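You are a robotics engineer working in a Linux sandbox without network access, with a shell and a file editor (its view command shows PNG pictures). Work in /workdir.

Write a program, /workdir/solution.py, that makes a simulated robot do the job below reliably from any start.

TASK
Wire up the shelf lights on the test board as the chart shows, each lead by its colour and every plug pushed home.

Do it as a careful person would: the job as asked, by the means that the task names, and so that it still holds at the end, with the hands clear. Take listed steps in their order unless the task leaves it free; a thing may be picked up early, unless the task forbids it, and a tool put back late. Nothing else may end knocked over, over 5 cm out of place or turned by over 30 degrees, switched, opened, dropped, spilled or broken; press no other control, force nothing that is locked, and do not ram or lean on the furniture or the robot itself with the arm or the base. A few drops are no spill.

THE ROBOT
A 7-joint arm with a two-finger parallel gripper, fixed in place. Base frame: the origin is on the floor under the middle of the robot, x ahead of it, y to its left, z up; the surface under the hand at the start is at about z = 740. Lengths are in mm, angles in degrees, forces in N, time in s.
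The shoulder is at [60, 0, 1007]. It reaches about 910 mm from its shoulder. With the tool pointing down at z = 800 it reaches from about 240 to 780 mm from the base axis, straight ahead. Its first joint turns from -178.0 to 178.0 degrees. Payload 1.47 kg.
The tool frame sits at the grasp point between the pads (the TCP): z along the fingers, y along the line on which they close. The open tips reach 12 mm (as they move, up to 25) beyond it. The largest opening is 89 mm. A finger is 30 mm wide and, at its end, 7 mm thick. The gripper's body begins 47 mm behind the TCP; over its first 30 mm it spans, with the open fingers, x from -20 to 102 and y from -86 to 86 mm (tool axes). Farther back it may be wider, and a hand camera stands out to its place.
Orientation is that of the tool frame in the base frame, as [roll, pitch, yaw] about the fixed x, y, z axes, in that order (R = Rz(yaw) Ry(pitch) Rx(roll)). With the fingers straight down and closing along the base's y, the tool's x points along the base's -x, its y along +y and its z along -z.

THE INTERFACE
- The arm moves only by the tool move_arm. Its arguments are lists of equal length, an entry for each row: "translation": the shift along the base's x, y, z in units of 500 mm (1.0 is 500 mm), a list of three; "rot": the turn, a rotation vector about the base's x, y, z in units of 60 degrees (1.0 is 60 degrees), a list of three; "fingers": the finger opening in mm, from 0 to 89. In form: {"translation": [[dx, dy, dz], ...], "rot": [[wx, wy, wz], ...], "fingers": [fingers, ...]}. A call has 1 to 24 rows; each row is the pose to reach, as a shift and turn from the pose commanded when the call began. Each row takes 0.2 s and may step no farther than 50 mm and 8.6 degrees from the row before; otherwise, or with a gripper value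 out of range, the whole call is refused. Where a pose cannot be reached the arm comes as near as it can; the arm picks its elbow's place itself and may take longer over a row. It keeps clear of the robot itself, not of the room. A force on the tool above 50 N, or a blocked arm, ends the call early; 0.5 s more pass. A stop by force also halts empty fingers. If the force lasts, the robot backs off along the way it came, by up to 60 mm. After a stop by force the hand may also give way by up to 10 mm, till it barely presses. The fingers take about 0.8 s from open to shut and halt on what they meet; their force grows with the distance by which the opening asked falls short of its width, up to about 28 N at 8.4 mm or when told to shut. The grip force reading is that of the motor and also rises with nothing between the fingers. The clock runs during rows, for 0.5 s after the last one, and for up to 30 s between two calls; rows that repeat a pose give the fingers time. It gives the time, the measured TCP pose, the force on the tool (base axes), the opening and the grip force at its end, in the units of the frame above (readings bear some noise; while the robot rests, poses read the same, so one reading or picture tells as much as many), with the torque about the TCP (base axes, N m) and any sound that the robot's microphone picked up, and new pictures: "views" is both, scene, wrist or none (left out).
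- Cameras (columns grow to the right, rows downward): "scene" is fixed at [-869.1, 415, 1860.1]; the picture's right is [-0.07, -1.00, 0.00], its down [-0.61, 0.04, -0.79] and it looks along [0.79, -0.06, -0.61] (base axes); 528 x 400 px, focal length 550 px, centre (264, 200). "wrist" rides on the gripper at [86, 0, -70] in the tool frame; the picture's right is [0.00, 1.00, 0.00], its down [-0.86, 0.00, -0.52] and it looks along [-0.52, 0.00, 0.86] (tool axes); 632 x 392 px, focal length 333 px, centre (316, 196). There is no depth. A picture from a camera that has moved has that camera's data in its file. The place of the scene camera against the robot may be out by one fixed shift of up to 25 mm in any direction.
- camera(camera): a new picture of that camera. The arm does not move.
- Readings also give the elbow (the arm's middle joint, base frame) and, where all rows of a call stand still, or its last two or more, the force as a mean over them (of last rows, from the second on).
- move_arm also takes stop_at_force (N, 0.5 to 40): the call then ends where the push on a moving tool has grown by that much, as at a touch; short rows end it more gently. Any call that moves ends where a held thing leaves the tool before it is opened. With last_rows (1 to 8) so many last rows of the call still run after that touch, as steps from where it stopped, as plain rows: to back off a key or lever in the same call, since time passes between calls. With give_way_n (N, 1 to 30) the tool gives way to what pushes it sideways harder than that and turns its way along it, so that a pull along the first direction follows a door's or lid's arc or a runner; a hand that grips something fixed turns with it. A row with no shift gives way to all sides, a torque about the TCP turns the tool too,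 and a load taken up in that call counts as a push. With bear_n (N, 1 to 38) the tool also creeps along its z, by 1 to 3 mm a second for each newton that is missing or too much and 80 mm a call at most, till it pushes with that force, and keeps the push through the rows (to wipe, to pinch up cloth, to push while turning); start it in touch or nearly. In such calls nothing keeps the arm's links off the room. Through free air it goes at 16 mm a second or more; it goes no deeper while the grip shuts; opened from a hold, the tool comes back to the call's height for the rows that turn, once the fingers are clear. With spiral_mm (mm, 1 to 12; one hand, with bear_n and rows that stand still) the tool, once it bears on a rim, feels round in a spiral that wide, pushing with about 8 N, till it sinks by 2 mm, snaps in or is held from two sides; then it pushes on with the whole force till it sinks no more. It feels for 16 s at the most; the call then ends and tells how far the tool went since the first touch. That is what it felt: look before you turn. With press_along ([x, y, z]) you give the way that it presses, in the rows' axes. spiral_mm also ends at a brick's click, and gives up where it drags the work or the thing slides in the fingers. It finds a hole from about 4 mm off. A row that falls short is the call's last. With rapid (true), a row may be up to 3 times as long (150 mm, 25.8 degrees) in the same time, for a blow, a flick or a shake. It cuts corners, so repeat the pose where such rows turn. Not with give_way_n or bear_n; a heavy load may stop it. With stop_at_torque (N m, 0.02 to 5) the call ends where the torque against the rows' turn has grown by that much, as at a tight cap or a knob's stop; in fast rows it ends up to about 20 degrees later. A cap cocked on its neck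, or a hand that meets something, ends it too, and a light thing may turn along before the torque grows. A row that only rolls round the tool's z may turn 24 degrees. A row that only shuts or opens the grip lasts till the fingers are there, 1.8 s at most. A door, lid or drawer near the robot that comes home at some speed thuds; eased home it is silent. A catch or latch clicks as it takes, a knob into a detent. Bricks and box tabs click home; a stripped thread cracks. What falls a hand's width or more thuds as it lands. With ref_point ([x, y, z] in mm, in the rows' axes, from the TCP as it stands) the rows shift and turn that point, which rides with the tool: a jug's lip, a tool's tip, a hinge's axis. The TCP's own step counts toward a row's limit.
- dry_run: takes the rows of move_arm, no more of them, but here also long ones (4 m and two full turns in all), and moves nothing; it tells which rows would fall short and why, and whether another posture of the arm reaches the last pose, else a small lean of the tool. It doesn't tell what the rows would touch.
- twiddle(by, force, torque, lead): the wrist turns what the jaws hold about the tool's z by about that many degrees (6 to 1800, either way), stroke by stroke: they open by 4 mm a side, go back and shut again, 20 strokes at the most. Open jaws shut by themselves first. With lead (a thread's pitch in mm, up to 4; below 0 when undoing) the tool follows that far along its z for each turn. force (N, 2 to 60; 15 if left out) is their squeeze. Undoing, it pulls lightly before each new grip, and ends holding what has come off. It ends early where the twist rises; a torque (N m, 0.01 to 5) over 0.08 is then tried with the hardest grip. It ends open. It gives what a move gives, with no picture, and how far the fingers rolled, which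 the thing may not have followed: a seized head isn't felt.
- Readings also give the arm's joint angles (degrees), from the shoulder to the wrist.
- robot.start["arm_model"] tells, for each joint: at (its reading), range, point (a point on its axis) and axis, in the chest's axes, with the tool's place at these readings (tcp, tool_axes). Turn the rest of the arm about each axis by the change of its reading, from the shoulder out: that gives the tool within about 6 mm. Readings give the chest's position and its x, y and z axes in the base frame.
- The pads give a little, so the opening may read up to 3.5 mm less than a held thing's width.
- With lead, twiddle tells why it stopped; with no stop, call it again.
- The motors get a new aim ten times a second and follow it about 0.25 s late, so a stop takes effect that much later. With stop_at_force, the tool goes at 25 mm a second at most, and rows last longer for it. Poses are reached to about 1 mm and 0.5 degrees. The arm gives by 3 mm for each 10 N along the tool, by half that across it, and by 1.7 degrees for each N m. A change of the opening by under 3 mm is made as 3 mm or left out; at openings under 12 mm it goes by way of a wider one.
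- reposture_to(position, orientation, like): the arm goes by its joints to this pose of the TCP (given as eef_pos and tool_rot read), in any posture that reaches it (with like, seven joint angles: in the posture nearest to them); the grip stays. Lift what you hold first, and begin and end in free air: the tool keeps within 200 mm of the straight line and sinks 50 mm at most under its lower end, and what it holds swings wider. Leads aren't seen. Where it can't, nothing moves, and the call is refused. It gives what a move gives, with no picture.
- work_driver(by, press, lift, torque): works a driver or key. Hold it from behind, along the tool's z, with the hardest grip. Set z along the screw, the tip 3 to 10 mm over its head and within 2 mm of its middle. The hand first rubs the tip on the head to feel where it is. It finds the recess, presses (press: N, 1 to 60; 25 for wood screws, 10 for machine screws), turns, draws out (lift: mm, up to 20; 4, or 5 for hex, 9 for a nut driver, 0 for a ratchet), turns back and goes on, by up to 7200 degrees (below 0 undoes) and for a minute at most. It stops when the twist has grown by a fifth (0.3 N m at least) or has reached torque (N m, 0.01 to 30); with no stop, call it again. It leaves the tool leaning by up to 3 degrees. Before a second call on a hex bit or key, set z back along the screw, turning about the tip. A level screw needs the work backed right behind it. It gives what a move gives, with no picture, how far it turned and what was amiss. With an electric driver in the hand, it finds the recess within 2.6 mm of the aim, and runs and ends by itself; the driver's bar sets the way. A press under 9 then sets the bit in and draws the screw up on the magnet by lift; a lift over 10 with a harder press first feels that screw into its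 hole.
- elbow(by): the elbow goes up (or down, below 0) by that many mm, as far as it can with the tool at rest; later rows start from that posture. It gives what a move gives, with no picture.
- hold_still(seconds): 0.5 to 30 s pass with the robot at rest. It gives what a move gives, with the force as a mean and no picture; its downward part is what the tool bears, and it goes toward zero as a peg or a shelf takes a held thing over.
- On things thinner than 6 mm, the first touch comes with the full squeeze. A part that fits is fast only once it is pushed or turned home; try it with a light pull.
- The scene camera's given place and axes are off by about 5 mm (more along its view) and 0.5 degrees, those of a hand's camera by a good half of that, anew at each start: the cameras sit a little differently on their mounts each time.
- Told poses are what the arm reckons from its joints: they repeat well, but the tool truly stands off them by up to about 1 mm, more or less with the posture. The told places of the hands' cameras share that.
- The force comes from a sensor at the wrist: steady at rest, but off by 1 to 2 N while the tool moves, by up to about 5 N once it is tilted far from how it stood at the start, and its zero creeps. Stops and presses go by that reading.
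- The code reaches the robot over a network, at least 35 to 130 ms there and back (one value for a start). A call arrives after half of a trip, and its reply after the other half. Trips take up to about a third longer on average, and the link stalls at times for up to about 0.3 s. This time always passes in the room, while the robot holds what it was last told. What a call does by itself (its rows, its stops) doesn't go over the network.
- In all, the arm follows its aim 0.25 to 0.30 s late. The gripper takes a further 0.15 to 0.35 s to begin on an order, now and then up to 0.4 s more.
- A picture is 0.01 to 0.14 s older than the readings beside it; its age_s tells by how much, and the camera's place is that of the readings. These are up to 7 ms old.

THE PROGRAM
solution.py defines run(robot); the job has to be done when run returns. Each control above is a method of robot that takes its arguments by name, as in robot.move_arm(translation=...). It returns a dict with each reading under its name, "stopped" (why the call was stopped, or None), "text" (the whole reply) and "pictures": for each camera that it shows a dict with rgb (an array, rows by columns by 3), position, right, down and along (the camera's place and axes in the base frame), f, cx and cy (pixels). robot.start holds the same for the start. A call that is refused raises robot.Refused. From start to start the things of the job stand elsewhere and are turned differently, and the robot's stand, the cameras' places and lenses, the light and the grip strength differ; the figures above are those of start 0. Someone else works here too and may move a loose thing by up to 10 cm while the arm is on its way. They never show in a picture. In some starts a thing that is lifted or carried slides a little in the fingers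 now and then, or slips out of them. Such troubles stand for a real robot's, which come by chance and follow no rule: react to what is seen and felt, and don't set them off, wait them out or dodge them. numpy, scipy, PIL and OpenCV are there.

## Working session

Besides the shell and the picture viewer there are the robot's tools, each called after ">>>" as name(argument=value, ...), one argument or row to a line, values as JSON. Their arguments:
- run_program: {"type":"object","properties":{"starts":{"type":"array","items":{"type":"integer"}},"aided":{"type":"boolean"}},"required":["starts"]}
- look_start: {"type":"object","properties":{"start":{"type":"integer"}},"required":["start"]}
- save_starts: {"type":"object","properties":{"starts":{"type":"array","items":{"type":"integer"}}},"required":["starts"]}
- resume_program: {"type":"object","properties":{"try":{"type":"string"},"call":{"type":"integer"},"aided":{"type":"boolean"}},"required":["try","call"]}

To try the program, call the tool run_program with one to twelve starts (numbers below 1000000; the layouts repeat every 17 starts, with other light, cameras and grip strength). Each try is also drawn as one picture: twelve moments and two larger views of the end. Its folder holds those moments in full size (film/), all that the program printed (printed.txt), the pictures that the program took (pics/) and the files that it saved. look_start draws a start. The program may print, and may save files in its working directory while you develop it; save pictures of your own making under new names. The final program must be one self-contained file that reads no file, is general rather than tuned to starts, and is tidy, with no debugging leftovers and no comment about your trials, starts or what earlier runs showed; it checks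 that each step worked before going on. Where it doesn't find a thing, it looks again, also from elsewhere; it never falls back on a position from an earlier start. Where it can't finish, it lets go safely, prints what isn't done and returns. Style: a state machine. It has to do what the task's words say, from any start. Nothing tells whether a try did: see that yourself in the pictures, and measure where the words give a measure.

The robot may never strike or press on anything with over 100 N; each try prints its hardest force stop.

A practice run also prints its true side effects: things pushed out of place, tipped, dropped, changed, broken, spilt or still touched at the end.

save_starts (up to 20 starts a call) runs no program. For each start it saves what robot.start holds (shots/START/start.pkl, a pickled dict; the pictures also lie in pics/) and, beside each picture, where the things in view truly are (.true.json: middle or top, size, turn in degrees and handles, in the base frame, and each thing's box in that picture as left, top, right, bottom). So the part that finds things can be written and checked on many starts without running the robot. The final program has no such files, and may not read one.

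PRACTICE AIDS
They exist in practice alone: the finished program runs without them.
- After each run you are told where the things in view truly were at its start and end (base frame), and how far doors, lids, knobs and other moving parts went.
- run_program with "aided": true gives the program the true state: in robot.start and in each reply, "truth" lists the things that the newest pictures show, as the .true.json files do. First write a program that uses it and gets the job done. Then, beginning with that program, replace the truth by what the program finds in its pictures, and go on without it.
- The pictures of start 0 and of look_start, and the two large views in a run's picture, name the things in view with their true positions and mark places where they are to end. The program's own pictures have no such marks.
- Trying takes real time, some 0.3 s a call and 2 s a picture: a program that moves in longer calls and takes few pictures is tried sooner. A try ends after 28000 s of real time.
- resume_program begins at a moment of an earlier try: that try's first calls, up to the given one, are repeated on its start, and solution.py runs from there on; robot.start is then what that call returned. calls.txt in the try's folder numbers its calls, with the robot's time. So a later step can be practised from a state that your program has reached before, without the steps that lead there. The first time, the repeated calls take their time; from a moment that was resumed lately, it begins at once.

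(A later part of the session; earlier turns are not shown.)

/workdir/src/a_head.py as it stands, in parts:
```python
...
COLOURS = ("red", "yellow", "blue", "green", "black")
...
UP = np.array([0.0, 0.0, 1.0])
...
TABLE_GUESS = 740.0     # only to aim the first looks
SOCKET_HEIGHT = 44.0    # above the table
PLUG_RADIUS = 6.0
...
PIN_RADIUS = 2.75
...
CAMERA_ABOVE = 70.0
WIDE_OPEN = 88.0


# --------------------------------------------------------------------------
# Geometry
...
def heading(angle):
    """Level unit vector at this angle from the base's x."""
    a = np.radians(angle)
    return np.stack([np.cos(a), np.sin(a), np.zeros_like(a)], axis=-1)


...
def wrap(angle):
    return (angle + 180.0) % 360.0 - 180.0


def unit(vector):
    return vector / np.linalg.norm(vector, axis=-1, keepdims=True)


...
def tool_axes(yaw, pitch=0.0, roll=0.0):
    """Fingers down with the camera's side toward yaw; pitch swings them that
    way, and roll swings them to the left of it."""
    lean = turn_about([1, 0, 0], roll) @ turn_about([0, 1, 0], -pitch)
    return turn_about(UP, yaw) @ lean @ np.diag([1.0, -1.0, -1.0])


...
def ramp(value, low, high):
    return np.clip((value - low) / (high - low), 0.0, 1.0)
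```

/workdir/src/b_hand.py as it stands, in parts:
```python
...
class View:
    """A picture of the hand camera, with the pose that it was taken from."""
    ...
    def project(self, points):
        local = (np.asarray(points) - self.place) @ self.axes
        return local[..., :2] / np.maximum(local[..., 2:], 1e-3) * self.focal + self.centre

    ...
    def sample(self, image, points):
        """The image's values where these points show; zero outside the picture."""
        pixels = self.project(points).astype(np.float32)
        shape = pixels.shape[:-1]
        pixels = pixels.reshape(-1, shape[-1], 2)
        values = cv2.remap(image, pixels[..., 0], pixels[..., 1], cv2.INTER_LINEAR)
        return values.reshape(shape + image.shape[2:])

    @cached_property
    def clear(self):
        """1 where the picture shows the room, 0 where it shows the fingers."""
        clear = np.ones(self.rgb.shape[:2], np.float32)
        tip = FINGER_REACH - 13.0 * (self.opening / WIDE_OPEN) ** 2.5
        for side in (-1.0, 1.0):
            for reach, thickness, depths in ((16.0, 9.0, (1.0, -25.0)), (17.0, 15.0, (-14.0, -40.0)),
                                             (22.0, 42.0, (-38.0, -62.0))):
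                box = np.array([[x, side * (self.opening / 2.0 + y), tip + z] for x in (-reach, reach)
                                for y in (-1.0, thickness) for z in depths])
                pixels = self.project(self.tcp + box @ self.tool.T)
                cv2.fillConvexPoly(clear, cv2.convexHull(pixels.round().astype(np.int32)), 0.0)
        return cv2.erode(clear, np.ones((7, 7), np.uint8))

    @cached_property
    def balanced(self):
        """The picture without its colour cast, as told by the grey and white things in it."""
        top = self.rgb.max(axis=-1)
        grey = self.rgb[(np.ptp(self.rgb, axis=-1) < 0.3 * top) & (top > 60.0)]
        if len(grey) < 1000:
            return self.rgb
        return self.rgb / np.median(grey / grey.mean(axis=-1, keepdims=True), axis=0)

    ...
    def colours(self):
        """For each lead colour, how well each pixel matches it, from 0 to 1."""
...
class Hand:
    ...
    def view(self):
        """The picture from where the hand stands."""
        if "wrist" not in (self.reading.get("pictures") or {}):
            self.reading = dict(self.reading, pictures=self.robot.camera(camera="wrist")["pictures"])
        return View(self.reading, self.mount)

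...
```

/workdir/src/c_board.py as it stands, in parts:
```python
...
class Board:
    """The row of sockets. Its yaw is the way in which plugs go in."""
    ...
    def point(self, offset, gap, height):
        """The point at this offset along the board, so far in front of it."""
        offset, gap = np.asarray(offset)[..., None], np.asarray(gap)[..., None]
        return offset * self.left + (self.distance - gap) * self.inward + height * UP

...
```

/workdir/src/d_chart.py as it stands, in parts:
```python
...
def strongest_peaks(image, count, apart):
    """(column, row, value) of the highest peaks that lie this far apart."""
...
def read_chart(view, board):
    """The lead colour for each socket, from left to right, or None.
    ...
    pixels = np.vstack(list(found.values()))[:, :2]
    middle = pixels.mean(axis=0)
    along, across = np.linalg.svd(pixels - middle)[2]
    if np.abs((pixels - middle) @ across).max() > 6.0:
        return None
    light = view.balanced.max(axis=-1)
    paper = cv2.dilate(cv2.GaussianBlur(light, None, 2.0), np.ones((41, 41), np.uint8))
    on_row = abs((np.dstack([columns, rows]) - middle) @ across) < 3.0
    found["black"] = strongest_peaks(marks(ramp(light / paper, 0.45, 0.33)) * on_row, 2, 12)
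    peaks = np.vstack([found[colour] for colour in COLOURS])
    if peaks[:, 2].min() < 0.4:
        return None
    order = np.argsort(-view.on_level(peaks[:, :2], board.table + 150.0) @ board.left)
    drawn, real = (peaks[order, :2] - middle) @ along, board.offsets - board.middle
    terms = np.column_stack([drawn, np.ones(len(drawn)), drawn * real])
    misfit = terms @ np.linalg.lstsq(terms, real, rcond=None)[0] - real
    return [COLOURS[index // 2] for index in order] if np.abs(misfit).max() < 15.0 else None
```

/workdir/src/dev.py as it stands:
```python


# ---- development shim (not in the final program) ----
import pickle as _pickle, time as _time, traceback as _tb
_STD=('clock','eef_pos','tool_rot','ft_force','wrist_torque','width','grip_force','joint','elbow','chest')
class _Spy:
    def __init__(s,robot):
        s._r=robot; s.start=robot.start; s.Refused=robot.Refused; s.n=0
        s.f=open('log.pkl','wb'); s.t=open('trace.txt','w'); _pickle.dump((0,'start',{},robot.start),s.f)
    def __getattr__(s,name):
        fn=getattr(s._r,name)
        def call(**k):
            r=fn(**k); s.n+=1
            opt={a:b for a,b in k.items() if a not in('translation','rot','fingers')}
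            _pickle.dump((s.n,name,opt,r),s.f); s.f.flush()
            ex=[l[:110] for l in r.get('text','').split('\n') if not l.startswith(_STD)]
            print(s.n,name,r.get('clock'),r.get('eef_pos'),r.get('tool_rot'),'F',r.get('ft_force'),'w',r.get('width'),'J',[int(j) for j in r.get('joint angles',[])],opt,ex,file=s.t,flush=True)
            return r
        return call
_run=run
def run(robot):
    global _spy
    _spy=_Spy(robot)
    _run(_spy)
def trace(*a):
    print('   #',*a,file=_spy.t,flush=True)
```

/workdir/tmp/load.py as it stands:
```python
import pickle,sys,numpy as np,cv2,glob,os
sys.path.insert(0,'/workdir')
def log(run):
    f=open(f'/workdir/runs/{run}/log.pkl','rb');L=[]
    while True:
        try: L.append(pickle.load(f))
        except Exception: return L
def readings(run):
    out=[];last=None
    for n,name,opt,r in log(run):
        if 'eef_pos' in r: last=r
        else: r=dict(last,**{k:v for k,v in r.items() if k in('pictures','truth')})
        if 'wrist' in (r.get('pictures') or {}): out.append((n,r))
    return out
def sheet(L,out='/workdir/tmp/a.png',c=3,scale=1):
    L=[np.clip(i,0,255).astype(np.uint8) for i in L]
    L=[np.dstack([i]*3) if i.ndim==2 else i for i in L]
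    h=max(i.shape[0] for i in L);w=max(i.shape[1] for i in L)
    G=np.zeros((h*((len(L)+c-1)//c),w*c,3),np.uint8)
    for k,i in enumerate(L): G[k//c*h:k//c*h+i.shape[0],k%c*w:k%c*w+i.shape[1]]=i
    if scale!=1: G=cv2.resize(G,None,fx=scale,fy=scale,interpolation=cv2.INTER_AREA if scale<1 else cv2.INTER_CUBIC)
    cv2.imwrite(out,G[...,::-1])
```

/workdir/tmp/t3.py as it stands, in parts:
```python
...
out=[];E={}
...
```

View /workdir/tmp/a.png

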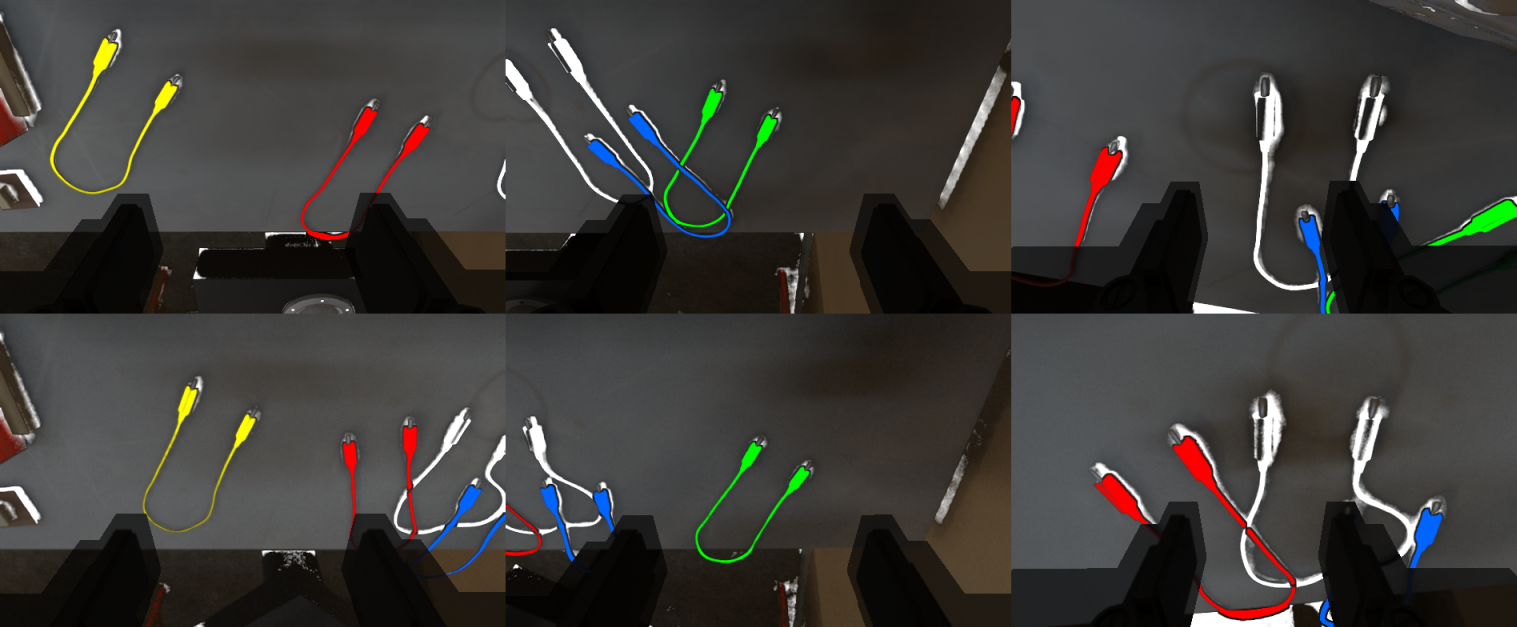

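```bash
cd /workdir
cat >> tmp/load.py <<'EOF'
def lib(pat='[a-w]_*.py'):
    import types
    S=types.ModuleType('S');sys.modules['S']=S
    exec(compile(''.join(open(f).read() for f in sorted(glob.glob('/workdir/src/'+pat))),'lib','exec'),S.__dict__); return S
EOF
cat > tmp/t4.py <<'EOF'
import sys;sys.path.insert(0,'/workdir/tmp')
from load import *
S=lib();out=[]
for s in (15,8,10,1,7):
    R=readings(f'006_start{s}'); b,m=pickle.load(open(f'runs/006_start{s}/board.pkl','rb')); B=S.Board(**b)
    T=[t for t in log(f'006_start{s}')[0][3]['truth'] if t['name']=='black plug']
    for n,r in R[-6:-1]:
        v=S.View(r,m)
        for t in T:
            ax=S.heading(t['yaw']+90); c=np.array(t['centre'])+(B.table-740)*S.UP
            uv=v.project(c)
            if not(25<uv[0]<607 and 25<uv[1]<230): continue
            a,bb=np.meshgrid(np.arange(36,-44,-1/3),np.arange(18,-18,-1/3),indexing='ij')
            im=v.sample(v.rgb,c+a[...,None]*ax+bb[...,None]*np.cross(S.UP,ax)); out.append(im*130/np.median(im))
sheet(out,c=15)
v=S.View(R[-7][1],m)
print([(c,S.strongest_peaks(cv2.GaussianBlur(v.colours[c],None,3.5),3,12).round(2).tolist()) for c in S.COLOURS[:4]])
EOF
python3 tmp/t4.py
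```

```text
[('red', [[431.0, 208.0, 0.6], [369.0, 201.0, 0.58], [432.0, 196.0, 0.3]]), ('yellow', [[398.0, 205.0, 0.6], [353.0, 200.0, 0.58], [361.0, 130.0, 0.28]]), ('blue', [[272.0, 192.0, 0.67], [336.0, 199.0, 0.66], [276.0, 160.0, 0.41]]), ('green', [[254.0, 191.0, 0.68], [304.0, 196.0, 0.66], [261.0, 118.0, 0.4]])]
```

View /workdir/tmp/a.png

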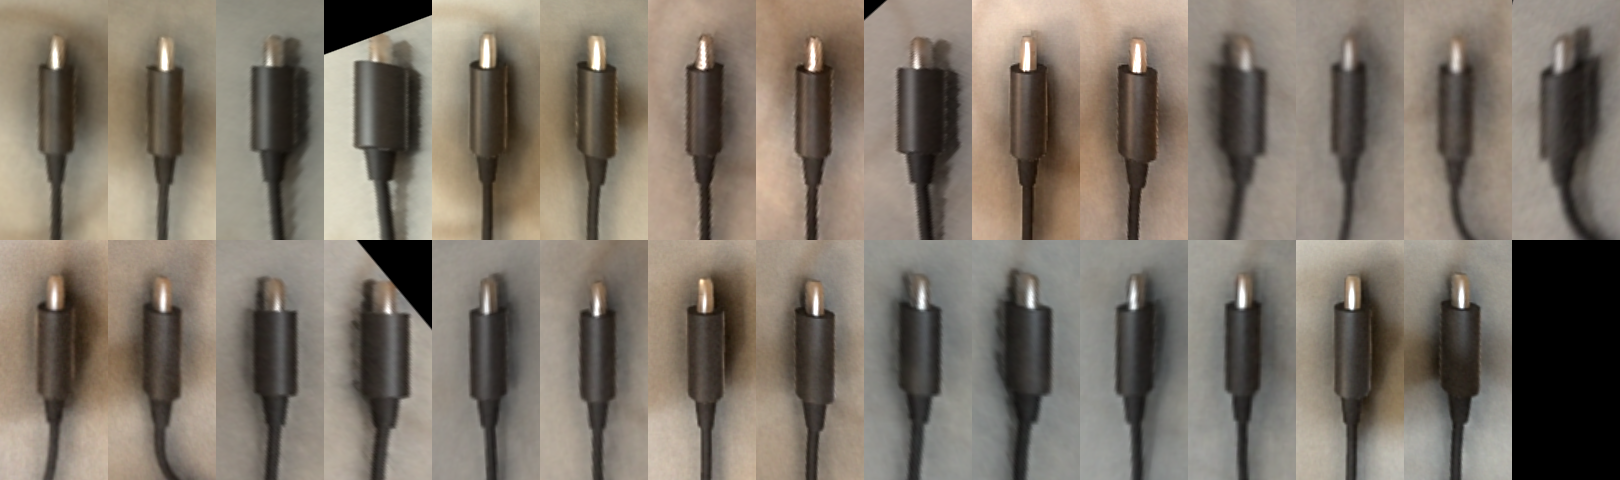

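```bash
cd /workdir; cat > src/e_plugs.py <<'EOF'
# --------------------------------------------------------------------------
# Finding the plugs
# --------------------------------------------------------------------------

@dataclass
class Plug:
    """A plug as seen: its middle, and the way its pin points."""
    colour: str
    centre: np.ndarray
    yaw: float
    score: float = 0.0

    @property
    def axis(self):
        return heading(self.yaw)

    @property
    def tail(self):
        return self.centre - PLUG_HALF * self.axis


def plug_scores(view, colour, centres, axes):
    """How well the outline of a plug at each of these poses shows, up to 1."""
    sight = unit(centres - view.place)
    aside = unit(np.cross(sight, axes))
    slant = np.sum(sight * axes, axis=-1, keepdims=True)
    skew = abs(slant) / np.sqrt(1.0 - slant ** 2)

    def values(image, spots):
        return view.sample(image, np.stack([centres + a * axes + b * aside for a, b in spots], -2))

    def edge(inside, outside):
        image = view.darkness if colour == "black" else view.colours[colour]
        contrast = np.tanh(2.0 * (values(image, inside) - values(image, outside)))
        return (contrast * values(view.clear, outside)).mean(axis=-1)

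    def end(along, asides, way):
        step = way * (1.4 + 0.8 * skew)
        return edge([(along - step, b) for b in asides], [(along + step, b) for b in asides])

    body = (-10.0, -5.0, 0.0, 5.0, 10.0)
    neck = [-18.0 - 4.0 * skew - k for k in (0.0, 2.5, 5.0)]
    pin_root = BODY_HALF + skew * np.where(slant < 0.0, -PIN_RADIUS, PLUG_RADIUS)
    parts = [edge([(a, 4.6 * side) for a in body], [(a, 7.6 * side) for a in body]) for side in (-1, 1)]
    parts += [end(pin_root, (-1.0, 0.0, 1.0), 1.0),
              end(BODY_HALF + 4.0 * skew, (-4.5, 4.5), 1.0),
              end(-BODY_HALF - 3.3 * skew, (-5.0, 5.0), -1.0),
              edge([(a, b) for a in neck for b in (-1.0, 1.0)], [(a, b) for a in neck for b in (-5.0, 5.0)])]
    fill = values(view.colours[colour], [(a, b) for a in body for b in (-4.0, -2.0, 2.0, 4.0)]).mean(axis=-1)
    return np.mean(parts, axis=0) * ramp(fill, 0.1, 0.55)


def best_pose(view, plug, turns, shifts, sides):
    """The plug that matches best among these turns and shifts of a given one."""
    turn, shift, side = (a.ravel() for a in np.meshgrid(turns, shifts, sides))
    yaws = plug.yaw + turn
    centres = plug.centre + shift[:, None] * heading(yaws) + side[:, None] * heading(yaws + 90.0)
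    scores = plug_scores(view, plug.colour, centres, heading(yaws))
    best = scores.argmax()
    return Plug(plug.colour, centres[best], wrap(yaws[best]), float(scores[best]))


def steps(reach, step):
    return np.arange(-reach, reach + step / 2.0, step)


def find_plugs(view, colour, board):
    """The plugs of this colour that lie on the table, the likeliest first."""
    offsets = np.arange(board.offsets[-1] - 180.0, board.offsets[0] + 180.0, 1.5)
    grid = board.point(*np.meshgrid(offsets, np.arange(0.0, TABLE_DEPTH + 20.0, 1.5)),
                       board.table + PLUG_RADIUS)
    thick = cv2.GaussianBlur(view.sample(view.colours[colour], grid), None, 2.7)
    plugs = []
    for column, row, value in strongest_peaks(thick, 24 if colour == "black" else 10, 8):
        if value < 0.45:
            break
        plug = Plug(colour, grid[int(row), int(column)], 0.0)
        plug = best_pose(view, plug, steps(176.0, 8.0), steps(9.0, 1.5), steps(6.0, 1.5))
        if plug.score > 0.3:
            plugs.append(best_pose(view, plug, steps(7.0, 1.0), steps(1.8, 0.3), steps(1.5, 0.3)))
    return distinct([plug for plug in plugs if plug.score > PLUG_MATCH])


def distinct(plugs):
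    """The plugs without second sightings of the same one, the likeliest first."""
    def same(plug, other):
        apart = plug.centre - other.centre
        return abs(apart @ other.axis) < 30.0 and abs(apart @ np.cross(UP, other.axis)) < 9.0

    kept = []
    for plug in sorted(plugs, key=lambda plug: -plug.score):
        if not any(same(plug, other) for other in kept):
            kept.append(plug)
    return kept


EOF
python3 - <<'EOF'
p='/workdir/src/b_hand.py'; s=open(p).read()
s=s.replace("(22.0, 42.0, (-38.0, -62.0))","(16.0, 34.0, (-36.0, -56.0))")
s=s.replace('''    @cached_property
    def colours(self):''','''    @cached_property
    def darkness(self):
        """Rises by about one from the table to a black lead, whatever the light."""
        return (-2.2 * np.log(self.balanced.mean(axis=-1) + 8.0)).astype(np.float32)

    @cached_property
    def colours(self):''')
open(p,'w').write(s)
p='/workdir/src/a_head.py'; s=open(p).read()
s=s.replace("SOCKET_HEIGHT = 44.0","TABLE_DEPTH = 270.0     # from the modules' faces to the table's near edge\nSOCKET_HEIGHT = 44.0")
s=s.replace("WIDE_OPEN = 88.0\n","WIDE_OPEN = 88.0\n\nPLUG_MATCH = 0.4        # least outline score of a plug\n")
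open(p,'w').write(s)
EOF
cat > tmp/t3.py <<'EOF'
import sys,time;sys.path.insert(0,'/workdir/tmp')
from load import *
S=lib();E={};bad={};miss=[]
for s in (15,8,10,1,7):
    R=readings(f'006_start{s}'); b,m=pickle.load(open(f'runs/006_start{s}/board.pkl','rb')); B=S.Board(**b)
    T=[t for t in log(f'006_start{s}')[0][3]['truth'] if t['name'].endswith('plug')]
    for k,(n,r) in enumerate(R[-6:]):
        v=S.View(r,m);t0=time.time();got=[]
        for c in S.COLOURS:
            for p in S.find_plugs(v,c,B):
                t=min([t for t in T if t['name'].startswith(c)],key=lambda t:np.linalg.norm(p.centre[:2]-t['centre'][:2]))
                d=p.centre-t['centre'];e=[d@p.axis,d@S.heading(p.yaw+90),S.wrap(p.yaw-t['yaw']-90)]
                if np.hypot(*e[:2])>4 or abs(e[2])>8: bad.setdefault(c,[]).append((round(p.score,2),s,k,*v.project(p.centre).astype(int).tolist(),int(np.hypot(*e[:2]))))
                else: E.setdefault((c,k>=3),[]).append(e+[p.score]);got.append(t)
        for t in T:
            c=np.array(t['centre']);ax=S.heading(t['yaw']+90)
            if t not in got and v.sample(v.clear,c+np.array([-30,-15,0,15,25])[:,None]*ax).min()>.9: miss.append((s,k,t['name'][:-5],*v.project(c).astype(int).tolist()))
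for k,e in sorted(E.items()): e=np.array(e);print(k,len(e),e.mean(0).round(2),e.std(0).round(2),'min',np.sort(e[:,3])[:3].round(2))
for c,b in bad.items(): print(c,len(b),sorted(b)[::-1][:6])
print('miss',miss[:10],time.time()-t0)
EOF
python3 tmp/t3.py
python3 - <<'EOF'
import sys;sys.path.insert(0,'/workdir/tmp')
from load import *
import re
src=open('/workdir/src/d_chart.py').read().replace("    if peaks[:, 2].min()","    print(found['black'].round(2).tolist())\n    if peaks[:, 2].min()").replace("    return [COLOURS[index","    print(np.abs(misfit).max().round(1))\n    return [COLOURS[index")
S=lib();exec(src,S.__dict__)
for s in (15,8,10,1,7):
    R=readings(f'006_start{s}'); b,m=pickle.load(open(f'runs/006_start{s}/board.pkl','rb')); S.read_chart(S.View(R[-7][1],m),S.Board(**b))
EOF
```

```text
('black', False) 18 [-0.21 -0.21  0.17  0.98] [0.86 0.82 1.07 0.02] min [0.9  0.95 0.96]
('black', True) 7 [-0.27 -0.31 -0.71  0.94] [1.07 0.58 1.03 0.06] min [0.83 0.88 0.96]
('blue', False) 21 [-1.41 -0.22  0.43  0.95] [0.71 0.7  0.85 0.01] min [0.92 0.93 0.93]
('blue', True) 10 [-0.98 -0.18 -1.    0.87] [0.79 0.62 1.73 0.13] min [0.61 0.63 0.83]
('green', False) 14 [-0.51 -0.63 -0.43  0.94] [0.73 0.74 1.24 0.08] min [0.64 0.95 0.95]
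('green', True) 11 [-0.91 -0.28 -0.27  0.95] [0.69 0.53 0.62 0.03] min [0.87 0.96 0.96]
('red', False) 19 [-0.74 -0.26 -0.11  0.94] [0.72 0.69 0.72 0.07] min [0.66 0.91 0.93]
('red', True) 7 [-0.73 -0.32 -0.43  0.93] [0.99 0.52 1.29 0.06] min [0.79 0.9  0.95]
('yellow', False) 12 [-0.91 -0.3  -0.42  0.9 ] [0.81 0.53 1.26 0.1 ] min [0.61 0.77 0.92]
('yellow', True) 11 [-1.25 -0.4   0.09  0.95] [0.77 0.54 0.51 0.01] min [0.92 0.94 0.94]
red 4 [(0.54, 15, 0, 394, 292, 175), (0.52, 10, 1, 260, 295, 175), (0.52, 7, 4, 30, 172, 19), (0.46, 10, 4, 314, 369, 171)]
black 100 [(0.97, 15, 3, 55, 179, 5), (0.85, 10, 4, 327, 146, 7), (0.82, 15, 4, 329, 146, 6), (0.81, 7, 4, 326, 139, 7), (0.78, 7, 3, 327, 160, 302), (0.77, 15, 5, 119, 171, 507)]
miss [(15, 1, 'black', 414, 69), (15, 3, 'black', 50, 183), (15, 4, 'black', 315, 145), (10, 4, 'black', 313, 151), (7, 4, 'black', 311, 141)] 0.5274810791015625
[[206.0, 185.0, 0.72], [238.0, 186.0, 0.69]]
1.2
[[177.0, 205.0, 0.68], [204.0, 204.0, 0.66]]
1.3
[[124.0, 170.0, 0.75], [161.0, 175.0, 0.71]]
0.8
[[115.0, 182.0, 0.77], [149.0, 185.0, 0.73]]
1.2
[[158.0, 179.0, 0.75], [203.0, 188.0, 0.72]]
34.7
```

```bash
cd /workdir; sed -i 's/    found\["black"\] = strongest_peaks(marks(ramp(light \/ paper, 0.45, 0.33)) \* on_row, 2, 12)/    ink = ramp(light \/ paper, 0.5, 0.35) * view.colours["black"]\n    found["black"] = strongest_peaks(marks(ink) * on_row, 2, 12)/' src/d_chart.py
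cat > tmp/t5.py <<'EOF'
import sys,time;sys.path.insert(0,'/workdir/tmp')
from load import *
S=lib();bad=[]
for s in (15,8,10,1,7):
    R=readings(f'006_start{s}'); b,m=pickle.load(open(f'runs/006_start{s}/board.pkl','rb')); B=S.Board(**b)
    print(''.join(c[2] for c in S.read_chart(S.View(R[-7][1],m),B) or []),end=' ')
    T=[t for t in log(f'006_start{s}')[0][3]['truth'] if t['name']=='black plug']
    for k,(n,r) in enumerate(R[-6:]):
        v=S.View(r,m)
        for p in S.find_plugs(v,'black',B):
            if min(np.linalg.norm(p.centre[:2]-t['centre'][:2]) for t in T)>4:
                a,bb=np.meshgrid(np.arange(36,-44,-1/2.5),np.arange(18,-18,-1/2.5),indexing='ij')
                im=v.sample(v.rgb,p.centre+a[...,None]*p.axis+bb[...,None]*np.cross(S.UP,p.axis))*1.5
                im=im.clip(0,255).astype(np.uint8);cv2.putText(im,'%.2f'%p.score,(2,14),0,.5,(255,0,255),1);bad.append((p.score,im))
sheet([i for s,i in sorted(bad,key=lambda x:-x[0])[:32]],c=16)
EOF
python3 tmp/t5.py
```

```text
dldlueueaa dldlueueaa dldlueueaa dldlueueaa dldlueueaa 
```

View /workdir/tmp/a.png

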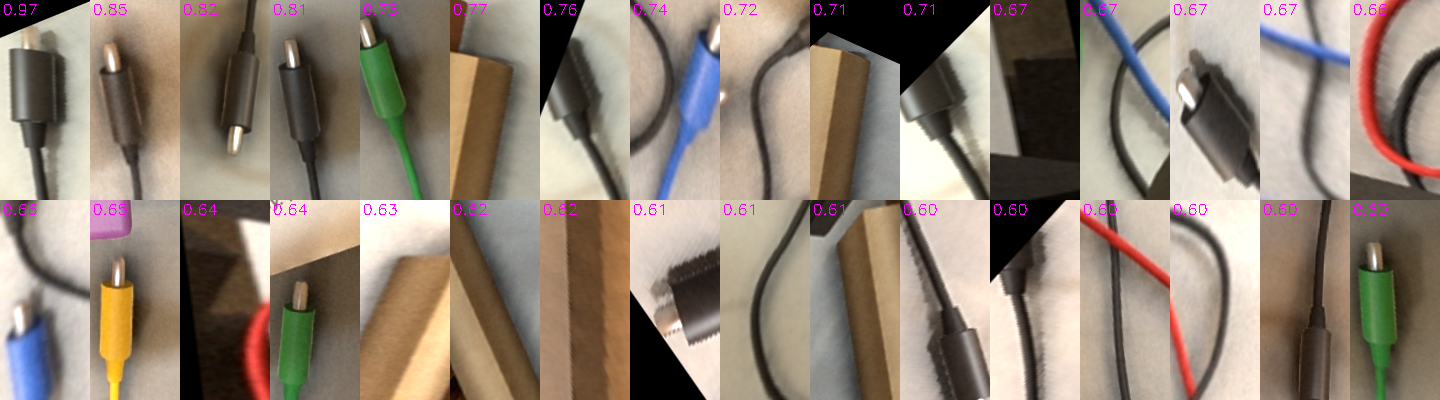

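```bash
cd /workdir && ls && wc -l src/*.py && cat src/a_head.py src/b_hand.py
```

```text
pics
runs
shots
solution.py
src
start0
tmp
   93 src/a_head.py
  218 src/b_hand.py
  142 src/c_board.py
   47 src/d_chart.py
   26 src/dev.py
   96 src/e_plugs.py
   66 src/x_collect.py
  688 total
"""Wire up the shelf lights on the test board as the chart shows.

The robot finds the row of sockets, reads the chart, and then takes one plug
after the other from the table and pushes it into its socket until it clicks.
Lengths are in mm, angles in degrees, forces in N.
"""
import itertools
from dataclasses import dataclass
from functools import cached_property

import cv2
import numpy as np
from scipy.optimize import least_squares
from scipy.spatial.transform import Rotation

COLOURS = ("red", "yellow", "blue", "green", "black")
SOCKET_COUNT = 2 * len(COLOURS)
UP = np.array([0.0, 0.0, 1.0])

# Sizes of the parts.
TABLE_GUESS = 740.0     # only to aim the first looks
TABLE_DEPTH = 270.0     # from the modules' faces to the table's near edge
SOCKET_HEIGHT = 44.0    # above the table
PLUG_RADIUS = 6.0
BODY_HALF = 13.5        # the plug's body reaches this far from its middle
PLUG_HALF = 24.3        # the pin ends this far ahead, the strain relief behind
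PIN_RADIUS = 2.75
RELIEF_RADIUS = 3.3
CORD_RADIUS = 1.8

# Sizes of the arm and the hand.
UPPER_ARM = 297.7
FOREARM = 351.1
ARM_SPAN = 640.0        # shoulder to wrist, nearly stretched
SHOULDER_ZERO = 10.2    # the upper arm's lean when joint 2 reads zero
ELBOW_ZERO = 22.9       # what joint 4 reads when the arm is straight
WRIST_OFFSET = 76.0
TOOL_LENGTH = 247.0     # wrist to TCP
FINGER_REACH = 25.0     # tips of nearly shut fingers beyond the TCP
FINGER_HALF = 15.0
CAMERA_AHEAD = 86.0
CAMERA_ABOVE = 70.0
WIDE_OPEN = 88.0

PLUG_MATCH = 0.4        # least outline score of a plug


# --------------------------------------------------------------------------
# Geometry
# --------------------------------------------------------------------------

def heading(angle):
    """Level unit vector at this angle from the base's x."""
    a = np.radians(angle)
    return np.stack([np.cos(a), np.sin(a), np.zeros_like(a)], axis=-1)


def angle_of(vector):
    return float(np.degrees(np.arctan2(vector[1], vector[0])))


def wrap(angle):
    return (angle + 180.0) % 360.0 - 180.0


def unit(vector):
    return vector / np.linalg.norm(vector, axis=-1, keepdims=True)


def turn_about(axis, angle):
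    return Rotation.from_rotvec(np.asarray(axis) * angle, degrees=True).as_matrix()


def rotation_vector(matrix):
    return Rotation.from_matrix(matrix).as_rotvec(degrees=True)


def tool_axes(yaw, pitch=0.0, roll=0.0):
    """Fingers down with the camera's side toward yaw; pitch swings them that
    way, and roll swings them to the left of it."""
    lean = turn_about([1, 0, 0], roll) @ turn_about([0, 1, 0], -pitch)
    return turn_about(UP, yaw) @ lean @ np.diag([1.0, -1.0, -1.0])


def measured_pose(reading):
    axes = Rotation.from_euler("xyz", reading["tool_rot"], degrees=True).as_matrix()
    return np.array(reading["eef_pos"], float), axes


def ramp(value, low, high):
    return np.clip((value - low) / (high - low), 0.0, 1.0)


# --------------------------------------------------------------------------
# The hand and its camera
# --------------------------------------------------------------------------

class View:
    """A picture of the hand camera, with the pose that it was taken from."""

    def __init__(self, reading, mount):
        picture = reading["pictures"]["wrist"]
        self.rgb = np.asarray(picture["rgb"], np.float32)
        self.focal = picture["f"]
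        self.centre = np.array([picture["cx"], picture["cy"]]) - 0.5
        self.told_place = np.array(picture["position"], float)
        self.told_axes = Rotation.from_matrix(np.column_stack(
            [picture["right"], picture["down"], picture["along"]])).as_matrix()
        self.tcp, self.tool = measured_pose(reading)
        self.opening = reading["width"]
        self.set_mount(mount)

    def set_mount(self, mount):
        """Correct the camera's told pose by a shift and a turn in its own axes."""
        self.place = self.told_place + self.told_axes @ mount[:3]
        self.axes = self.told_axes @ turn_about(mount[3:], 1.0)

    def project(self, points):
        local = (np.asarray(points) - self.place) @ self.axes
        return local[..., :2] / np.maximum(local[..., 2:], 1e-3) * self.focal + self.centre

    def rays(self, pixels):
        flat = (np.asarray(pixels, float) - self.centre) / self.focal
        return unit(np.concatenate([flat, np.ones_like(flat[..., :1])], axis=-1)) @ self.axes.T

    def on_level(self, pixels, height):
        rays = self.rays(pixels)
        return self.place + rays * (height - self.place[2]) / np.minimum(rays[..., 2:], -1e-3)

    def sample(self, image, points):
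        """The image's values where these points show; zero outside the picture."""
        pixels = self.project(points).astype(np.float32)
        shape = pixels.shape[:-1]
        pixels = pixels.reshape(-1, shape[-1], 2)
        values = cv2.remap(image, pixels[..., 0], pixels[..., 1], cv2.INTER_LINEAR)
        return values.reshape(shape + image.shape[2:])

    @cached_property
    def clear(self):
        """1 where the picture shows the room, 0 where it shows the fingers."""
        clear = np.ones(self.rgb.shape[:2], np.float32)
        tip = FINGER_REACH - 13.0 * (self.opening / WIDE_OPEN) ** 2.5
        for side in (-1.0, 1.0):
            for reach, thickness, depths in ((16.0, 9.0, (1.0, -25.0)), (17.0, 15.0, (-14.0, -40.0)),
                                             (16.0, 34.0, (-36.0, -56.0))):
                box = np.array([[x, side * (self.opening / 2.0 + y), tip + z] for x in (-reach, reach)
                                for y in (-1.0, thickness) for z in depths])
                pixels = self.project(self.tcp + box @ self.tool.T)
                cv2.fillConvexPoly(clear, cv2.convexHull(pixels.round().astype(np.int32)), 0.0)
        return cv2.erode(clear, np.ones((7, 7), np.uint8))

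    @cached_property
    def balanced(self):
        """The picture without its colour cast, as told by the grey and white things in it."""
        top = self.rgb.max(axis=-1)
        grey = self.rgb[(np.ptp(self.rgb, axis=-1) < 0.3 * top) & (top > 60.0)]
        if len(grey) < 1000:
            return self.rgb
        return self.rgb / np.median(grey / grey.mean(axis=-1, keepdims=True), axis=0)

    @cached_property
    def darkness(self):
        """Rises by about one from the table to a black lead, whatever the light."""
        return (-2.2 * np.log(self.balanced.mean(axis=-1) + 8.0)).astype(np.float32)

    @cached_property
    def colours(self):
        """For each lead colour, how well each pixel matches it, from 0 to 1."""
        red, green, blue = np.moveaxis(cv2.GaussianBlur(self.balanced, None, 0.6), -1, 0)
        light = np.maximum(np.maximum(red, green), blue)
        top = light + 10.0
        maps = {"red": ramp((red - np.maximum(green, blue)) / top, 0.3, 0.5),
                "yellow": ramp((np.minimum(red, green) - blue) / top, 0.3, 0.5)
                * ramp(green / top, 0.62, 0.72),
                "blue": ramp((blue - np.maximum(red, green)) / top, 0.14, 0.3),
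                "green": ramp((green - np.maximum(red, blue)) / top, 0.12, 0.3)}
        coloured = cv2.dilate(np.max(list(maps.values()), axis=0), np.ones((5, 5), np.uint8))
        size = int(20.0 * self.focal / max(self.place[2] - TABLE_GUESS, 100.0)) | 1
        ground = cv2.morphologyEx(cv2.GaussianBlur(light, None, 1.5), cv2.MORPH_CLOSE,
                                  cv2.getStructuringElement(cv2.MORPH_ELLIPSE, (size, size)))
        maps["black"] = ramp(light / (ground + 1.0), 0.8, 0.55) * (1.0 - coloured)
        return {colour: (match * self.clear).astype(np.float32) for colour, match in maps.items()}


class Hand:
    """Moves the tool and keeps track of the commanded pose."""

    def __init__(self, robot):
        self.robot = robot
        self.reading = robot.start
        self.opening = WIDE_OPEN
        self.mount = np.zeros(6)
        self.sounds = []
        self.shoulder = (np.array(robot.start["chest position"])
                         + np.array(robot.start["arm_model"]["point"][0]))
        self.adopt_measured_pose()

    def adopt_measured_pose(self):
        self.place, self.axes = measured_pose(self.reading)

    @property
    def width(self):
        return self.reading["width"]

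    @property
    def force(self):
        return np.array(self.reading.get("mean force", self.reading["ft_force"]), float)

    def bearing(self, point):
        return angle_of(point - self.shoulder)

    def _wrist(self, place, axes):
        """Where the wrist is at this pose, seen from the shoulder."""
        arm = place - TOOL_LENGTH * axes[:, 2] - self.shoulder
        return arm - WRIST_OFFSET * unit(arm - (arm @ axes[:, 2]) * axes[:, 2])

    def excess_reach(self, place, axes):
        """By how much this pose lies beyond the arm's reach."""
        return np.linalg.norm(self._wrist(place, axes)) - ARM_SPAN

    def within_reach(self, place, axes):
        """The place, drawn toward the shoulder as far as needed."""
        inward = -heading(self.bearing(place))
        while self.excess_reach(place, axes) > -15.0:
            place = place + 5.0 * inward
        return place

    def _swing(self, place, axes):
        """The turn about the vertical to these axes that the last joint allows."""
        joint = self.reading["joint angles"][6]
        now = angle_of(self.axes[:, 1])
        swing = wrap(angle_of(axes[:, 1]) - now)
        travel = wrap(self.bearing(place) - self.bearing(self.place))
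        return swing + 360.0 * round((joint + travel - swing) / 360.0)

    def move(self, place=None, axes=None, opening=None, step=45.0, settle=0, look=False,
             **options):
        """Go straight to a pose. Returns False if the move ended early."""
        place = self.place if place is None else np.array(place, float)
        axes = self.axes if axes is None else axes
        self.opening = self.opening if opening is None else opening
        origin, first = self.place, self.axes
        swing = self._swing(place, axes)
        lean = rotation_vector(turn_about(UP, -swing) @ axes @ first.T)
        count = int(np.ceil(max(np.linalg.norm(place - origin) / step,
                                np.hypot(abs(swing) + abs(lean[2]), np.linalg.norm(lean)) / 8.0,
                                1.0)))
        shares = list(np.arange(1, count + 1) / count) + [1.0] * settle
        path = [(origin + s * (place - origin),
                 turn_about(UP, s * swing) @ turn_about(lean, s) @ first) for s in shares]
        for begin in range(0, len(path), 20):
            rows = path[begin:begin + 20]
            if look and begin + 20 >= len(path):
                options["views"] = "wrist"
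            self._note(self.robot.move_arm(
                translation=[((p - self.place) / 500.0).tolist() for p, _ in rows],
                rot=[(rotation_vector(a @ self.axes.T) / 60.0).tolist() for _, a in rows],
                fingers=[float(self.opening)] * len(rows), **options))
            self.place, self.axes = rows[-1]
            reached, turned = measured_pose(self.reading)
            astray = (np.linalg.norm(reached - self.place) > 3.0
                      or np.linalg.norm(rotation_vector(turned @ self.axes.T)) > 2.5)
            if self.reading["stopped"] or astray or "bear_n" in options:
                self.adopt_measured_pose()
                return False
        return True

    def _easy_posture(self, place, axes):
        """Joint angles for about this pose, with the elbow up and the forearm not rolled."""
        wrist = self._wrist(place, axes)
        span = min(np.linalg.norm(wrist), ARM_SPAN)
        at_shoulder, at_wrist = (np.degrees(np.arccos((near ** 2 + span ** 2 - far ** 2) / (2 * near * span)))
                                 for near, far in itertools.permutations((UPPER_ARM, FOREARM)))
        bearing = self.bearing(place)
        raised = np.degrees(np.arccos(wrist[2] / np.linalg.norm(wrist))) - at_shoulder - SHOULDER_ZERO
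        bent = at_shoulder + at_wrist + ELBOW_ZERO
        lean = np.degrees(np.arcsin(axes[:, 2] @ heading(bearing)))
        return [bearing, raised, 0.0, bent, 0.0, 180.0 - raised - bent - lean,
                wrap(bearing - angle_of(axes[:, 1]) - 90.0)]

    def travel(self, place, axes):
        """Take the empty hand to a pose high in free air, in an easy posture."""
        like = self._easy_posture(place, axes)
        swing = self._swing(place, axes)
        if abs(swing) < 60.0:
            self.move(place, axes, WIDE_OPEN, settle=1)
            if np.abs(np.subtract(like, self.reading["joint angles"])).max() < 20.0:
                return
        try:
            self._note(self.robot.reposture_to(
                position=place.tolist(), like=[float(joint) for joint in like],
                orientation=Rotation.from_matrix(axes).as_euler("xyz", degrees=True).tolist()))
            self.adopt_measured_pose()
        except self.robot.Refused:
            self.move(place, axes, WIDE_OPEN, settle=1)

    def _note(self, reading):
        self.reading = reading
        self.sounds += [line for line in reading["text"].splitlines() if line.startswith("heard")]

    def view(self):
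        """The picture from where the hand stands."""
        if "wrist" not in (self.reading.get("pictures") or {}):
            self.reading = dict(self.reading, pictures=self.robot.camera(camera="wrist")["pictures"])
        return View(self.reading, self.mount)

    def look_from(self, place, axes):
        self.travel(self.within_reach(place, axes), axes)
        return self.view()
```

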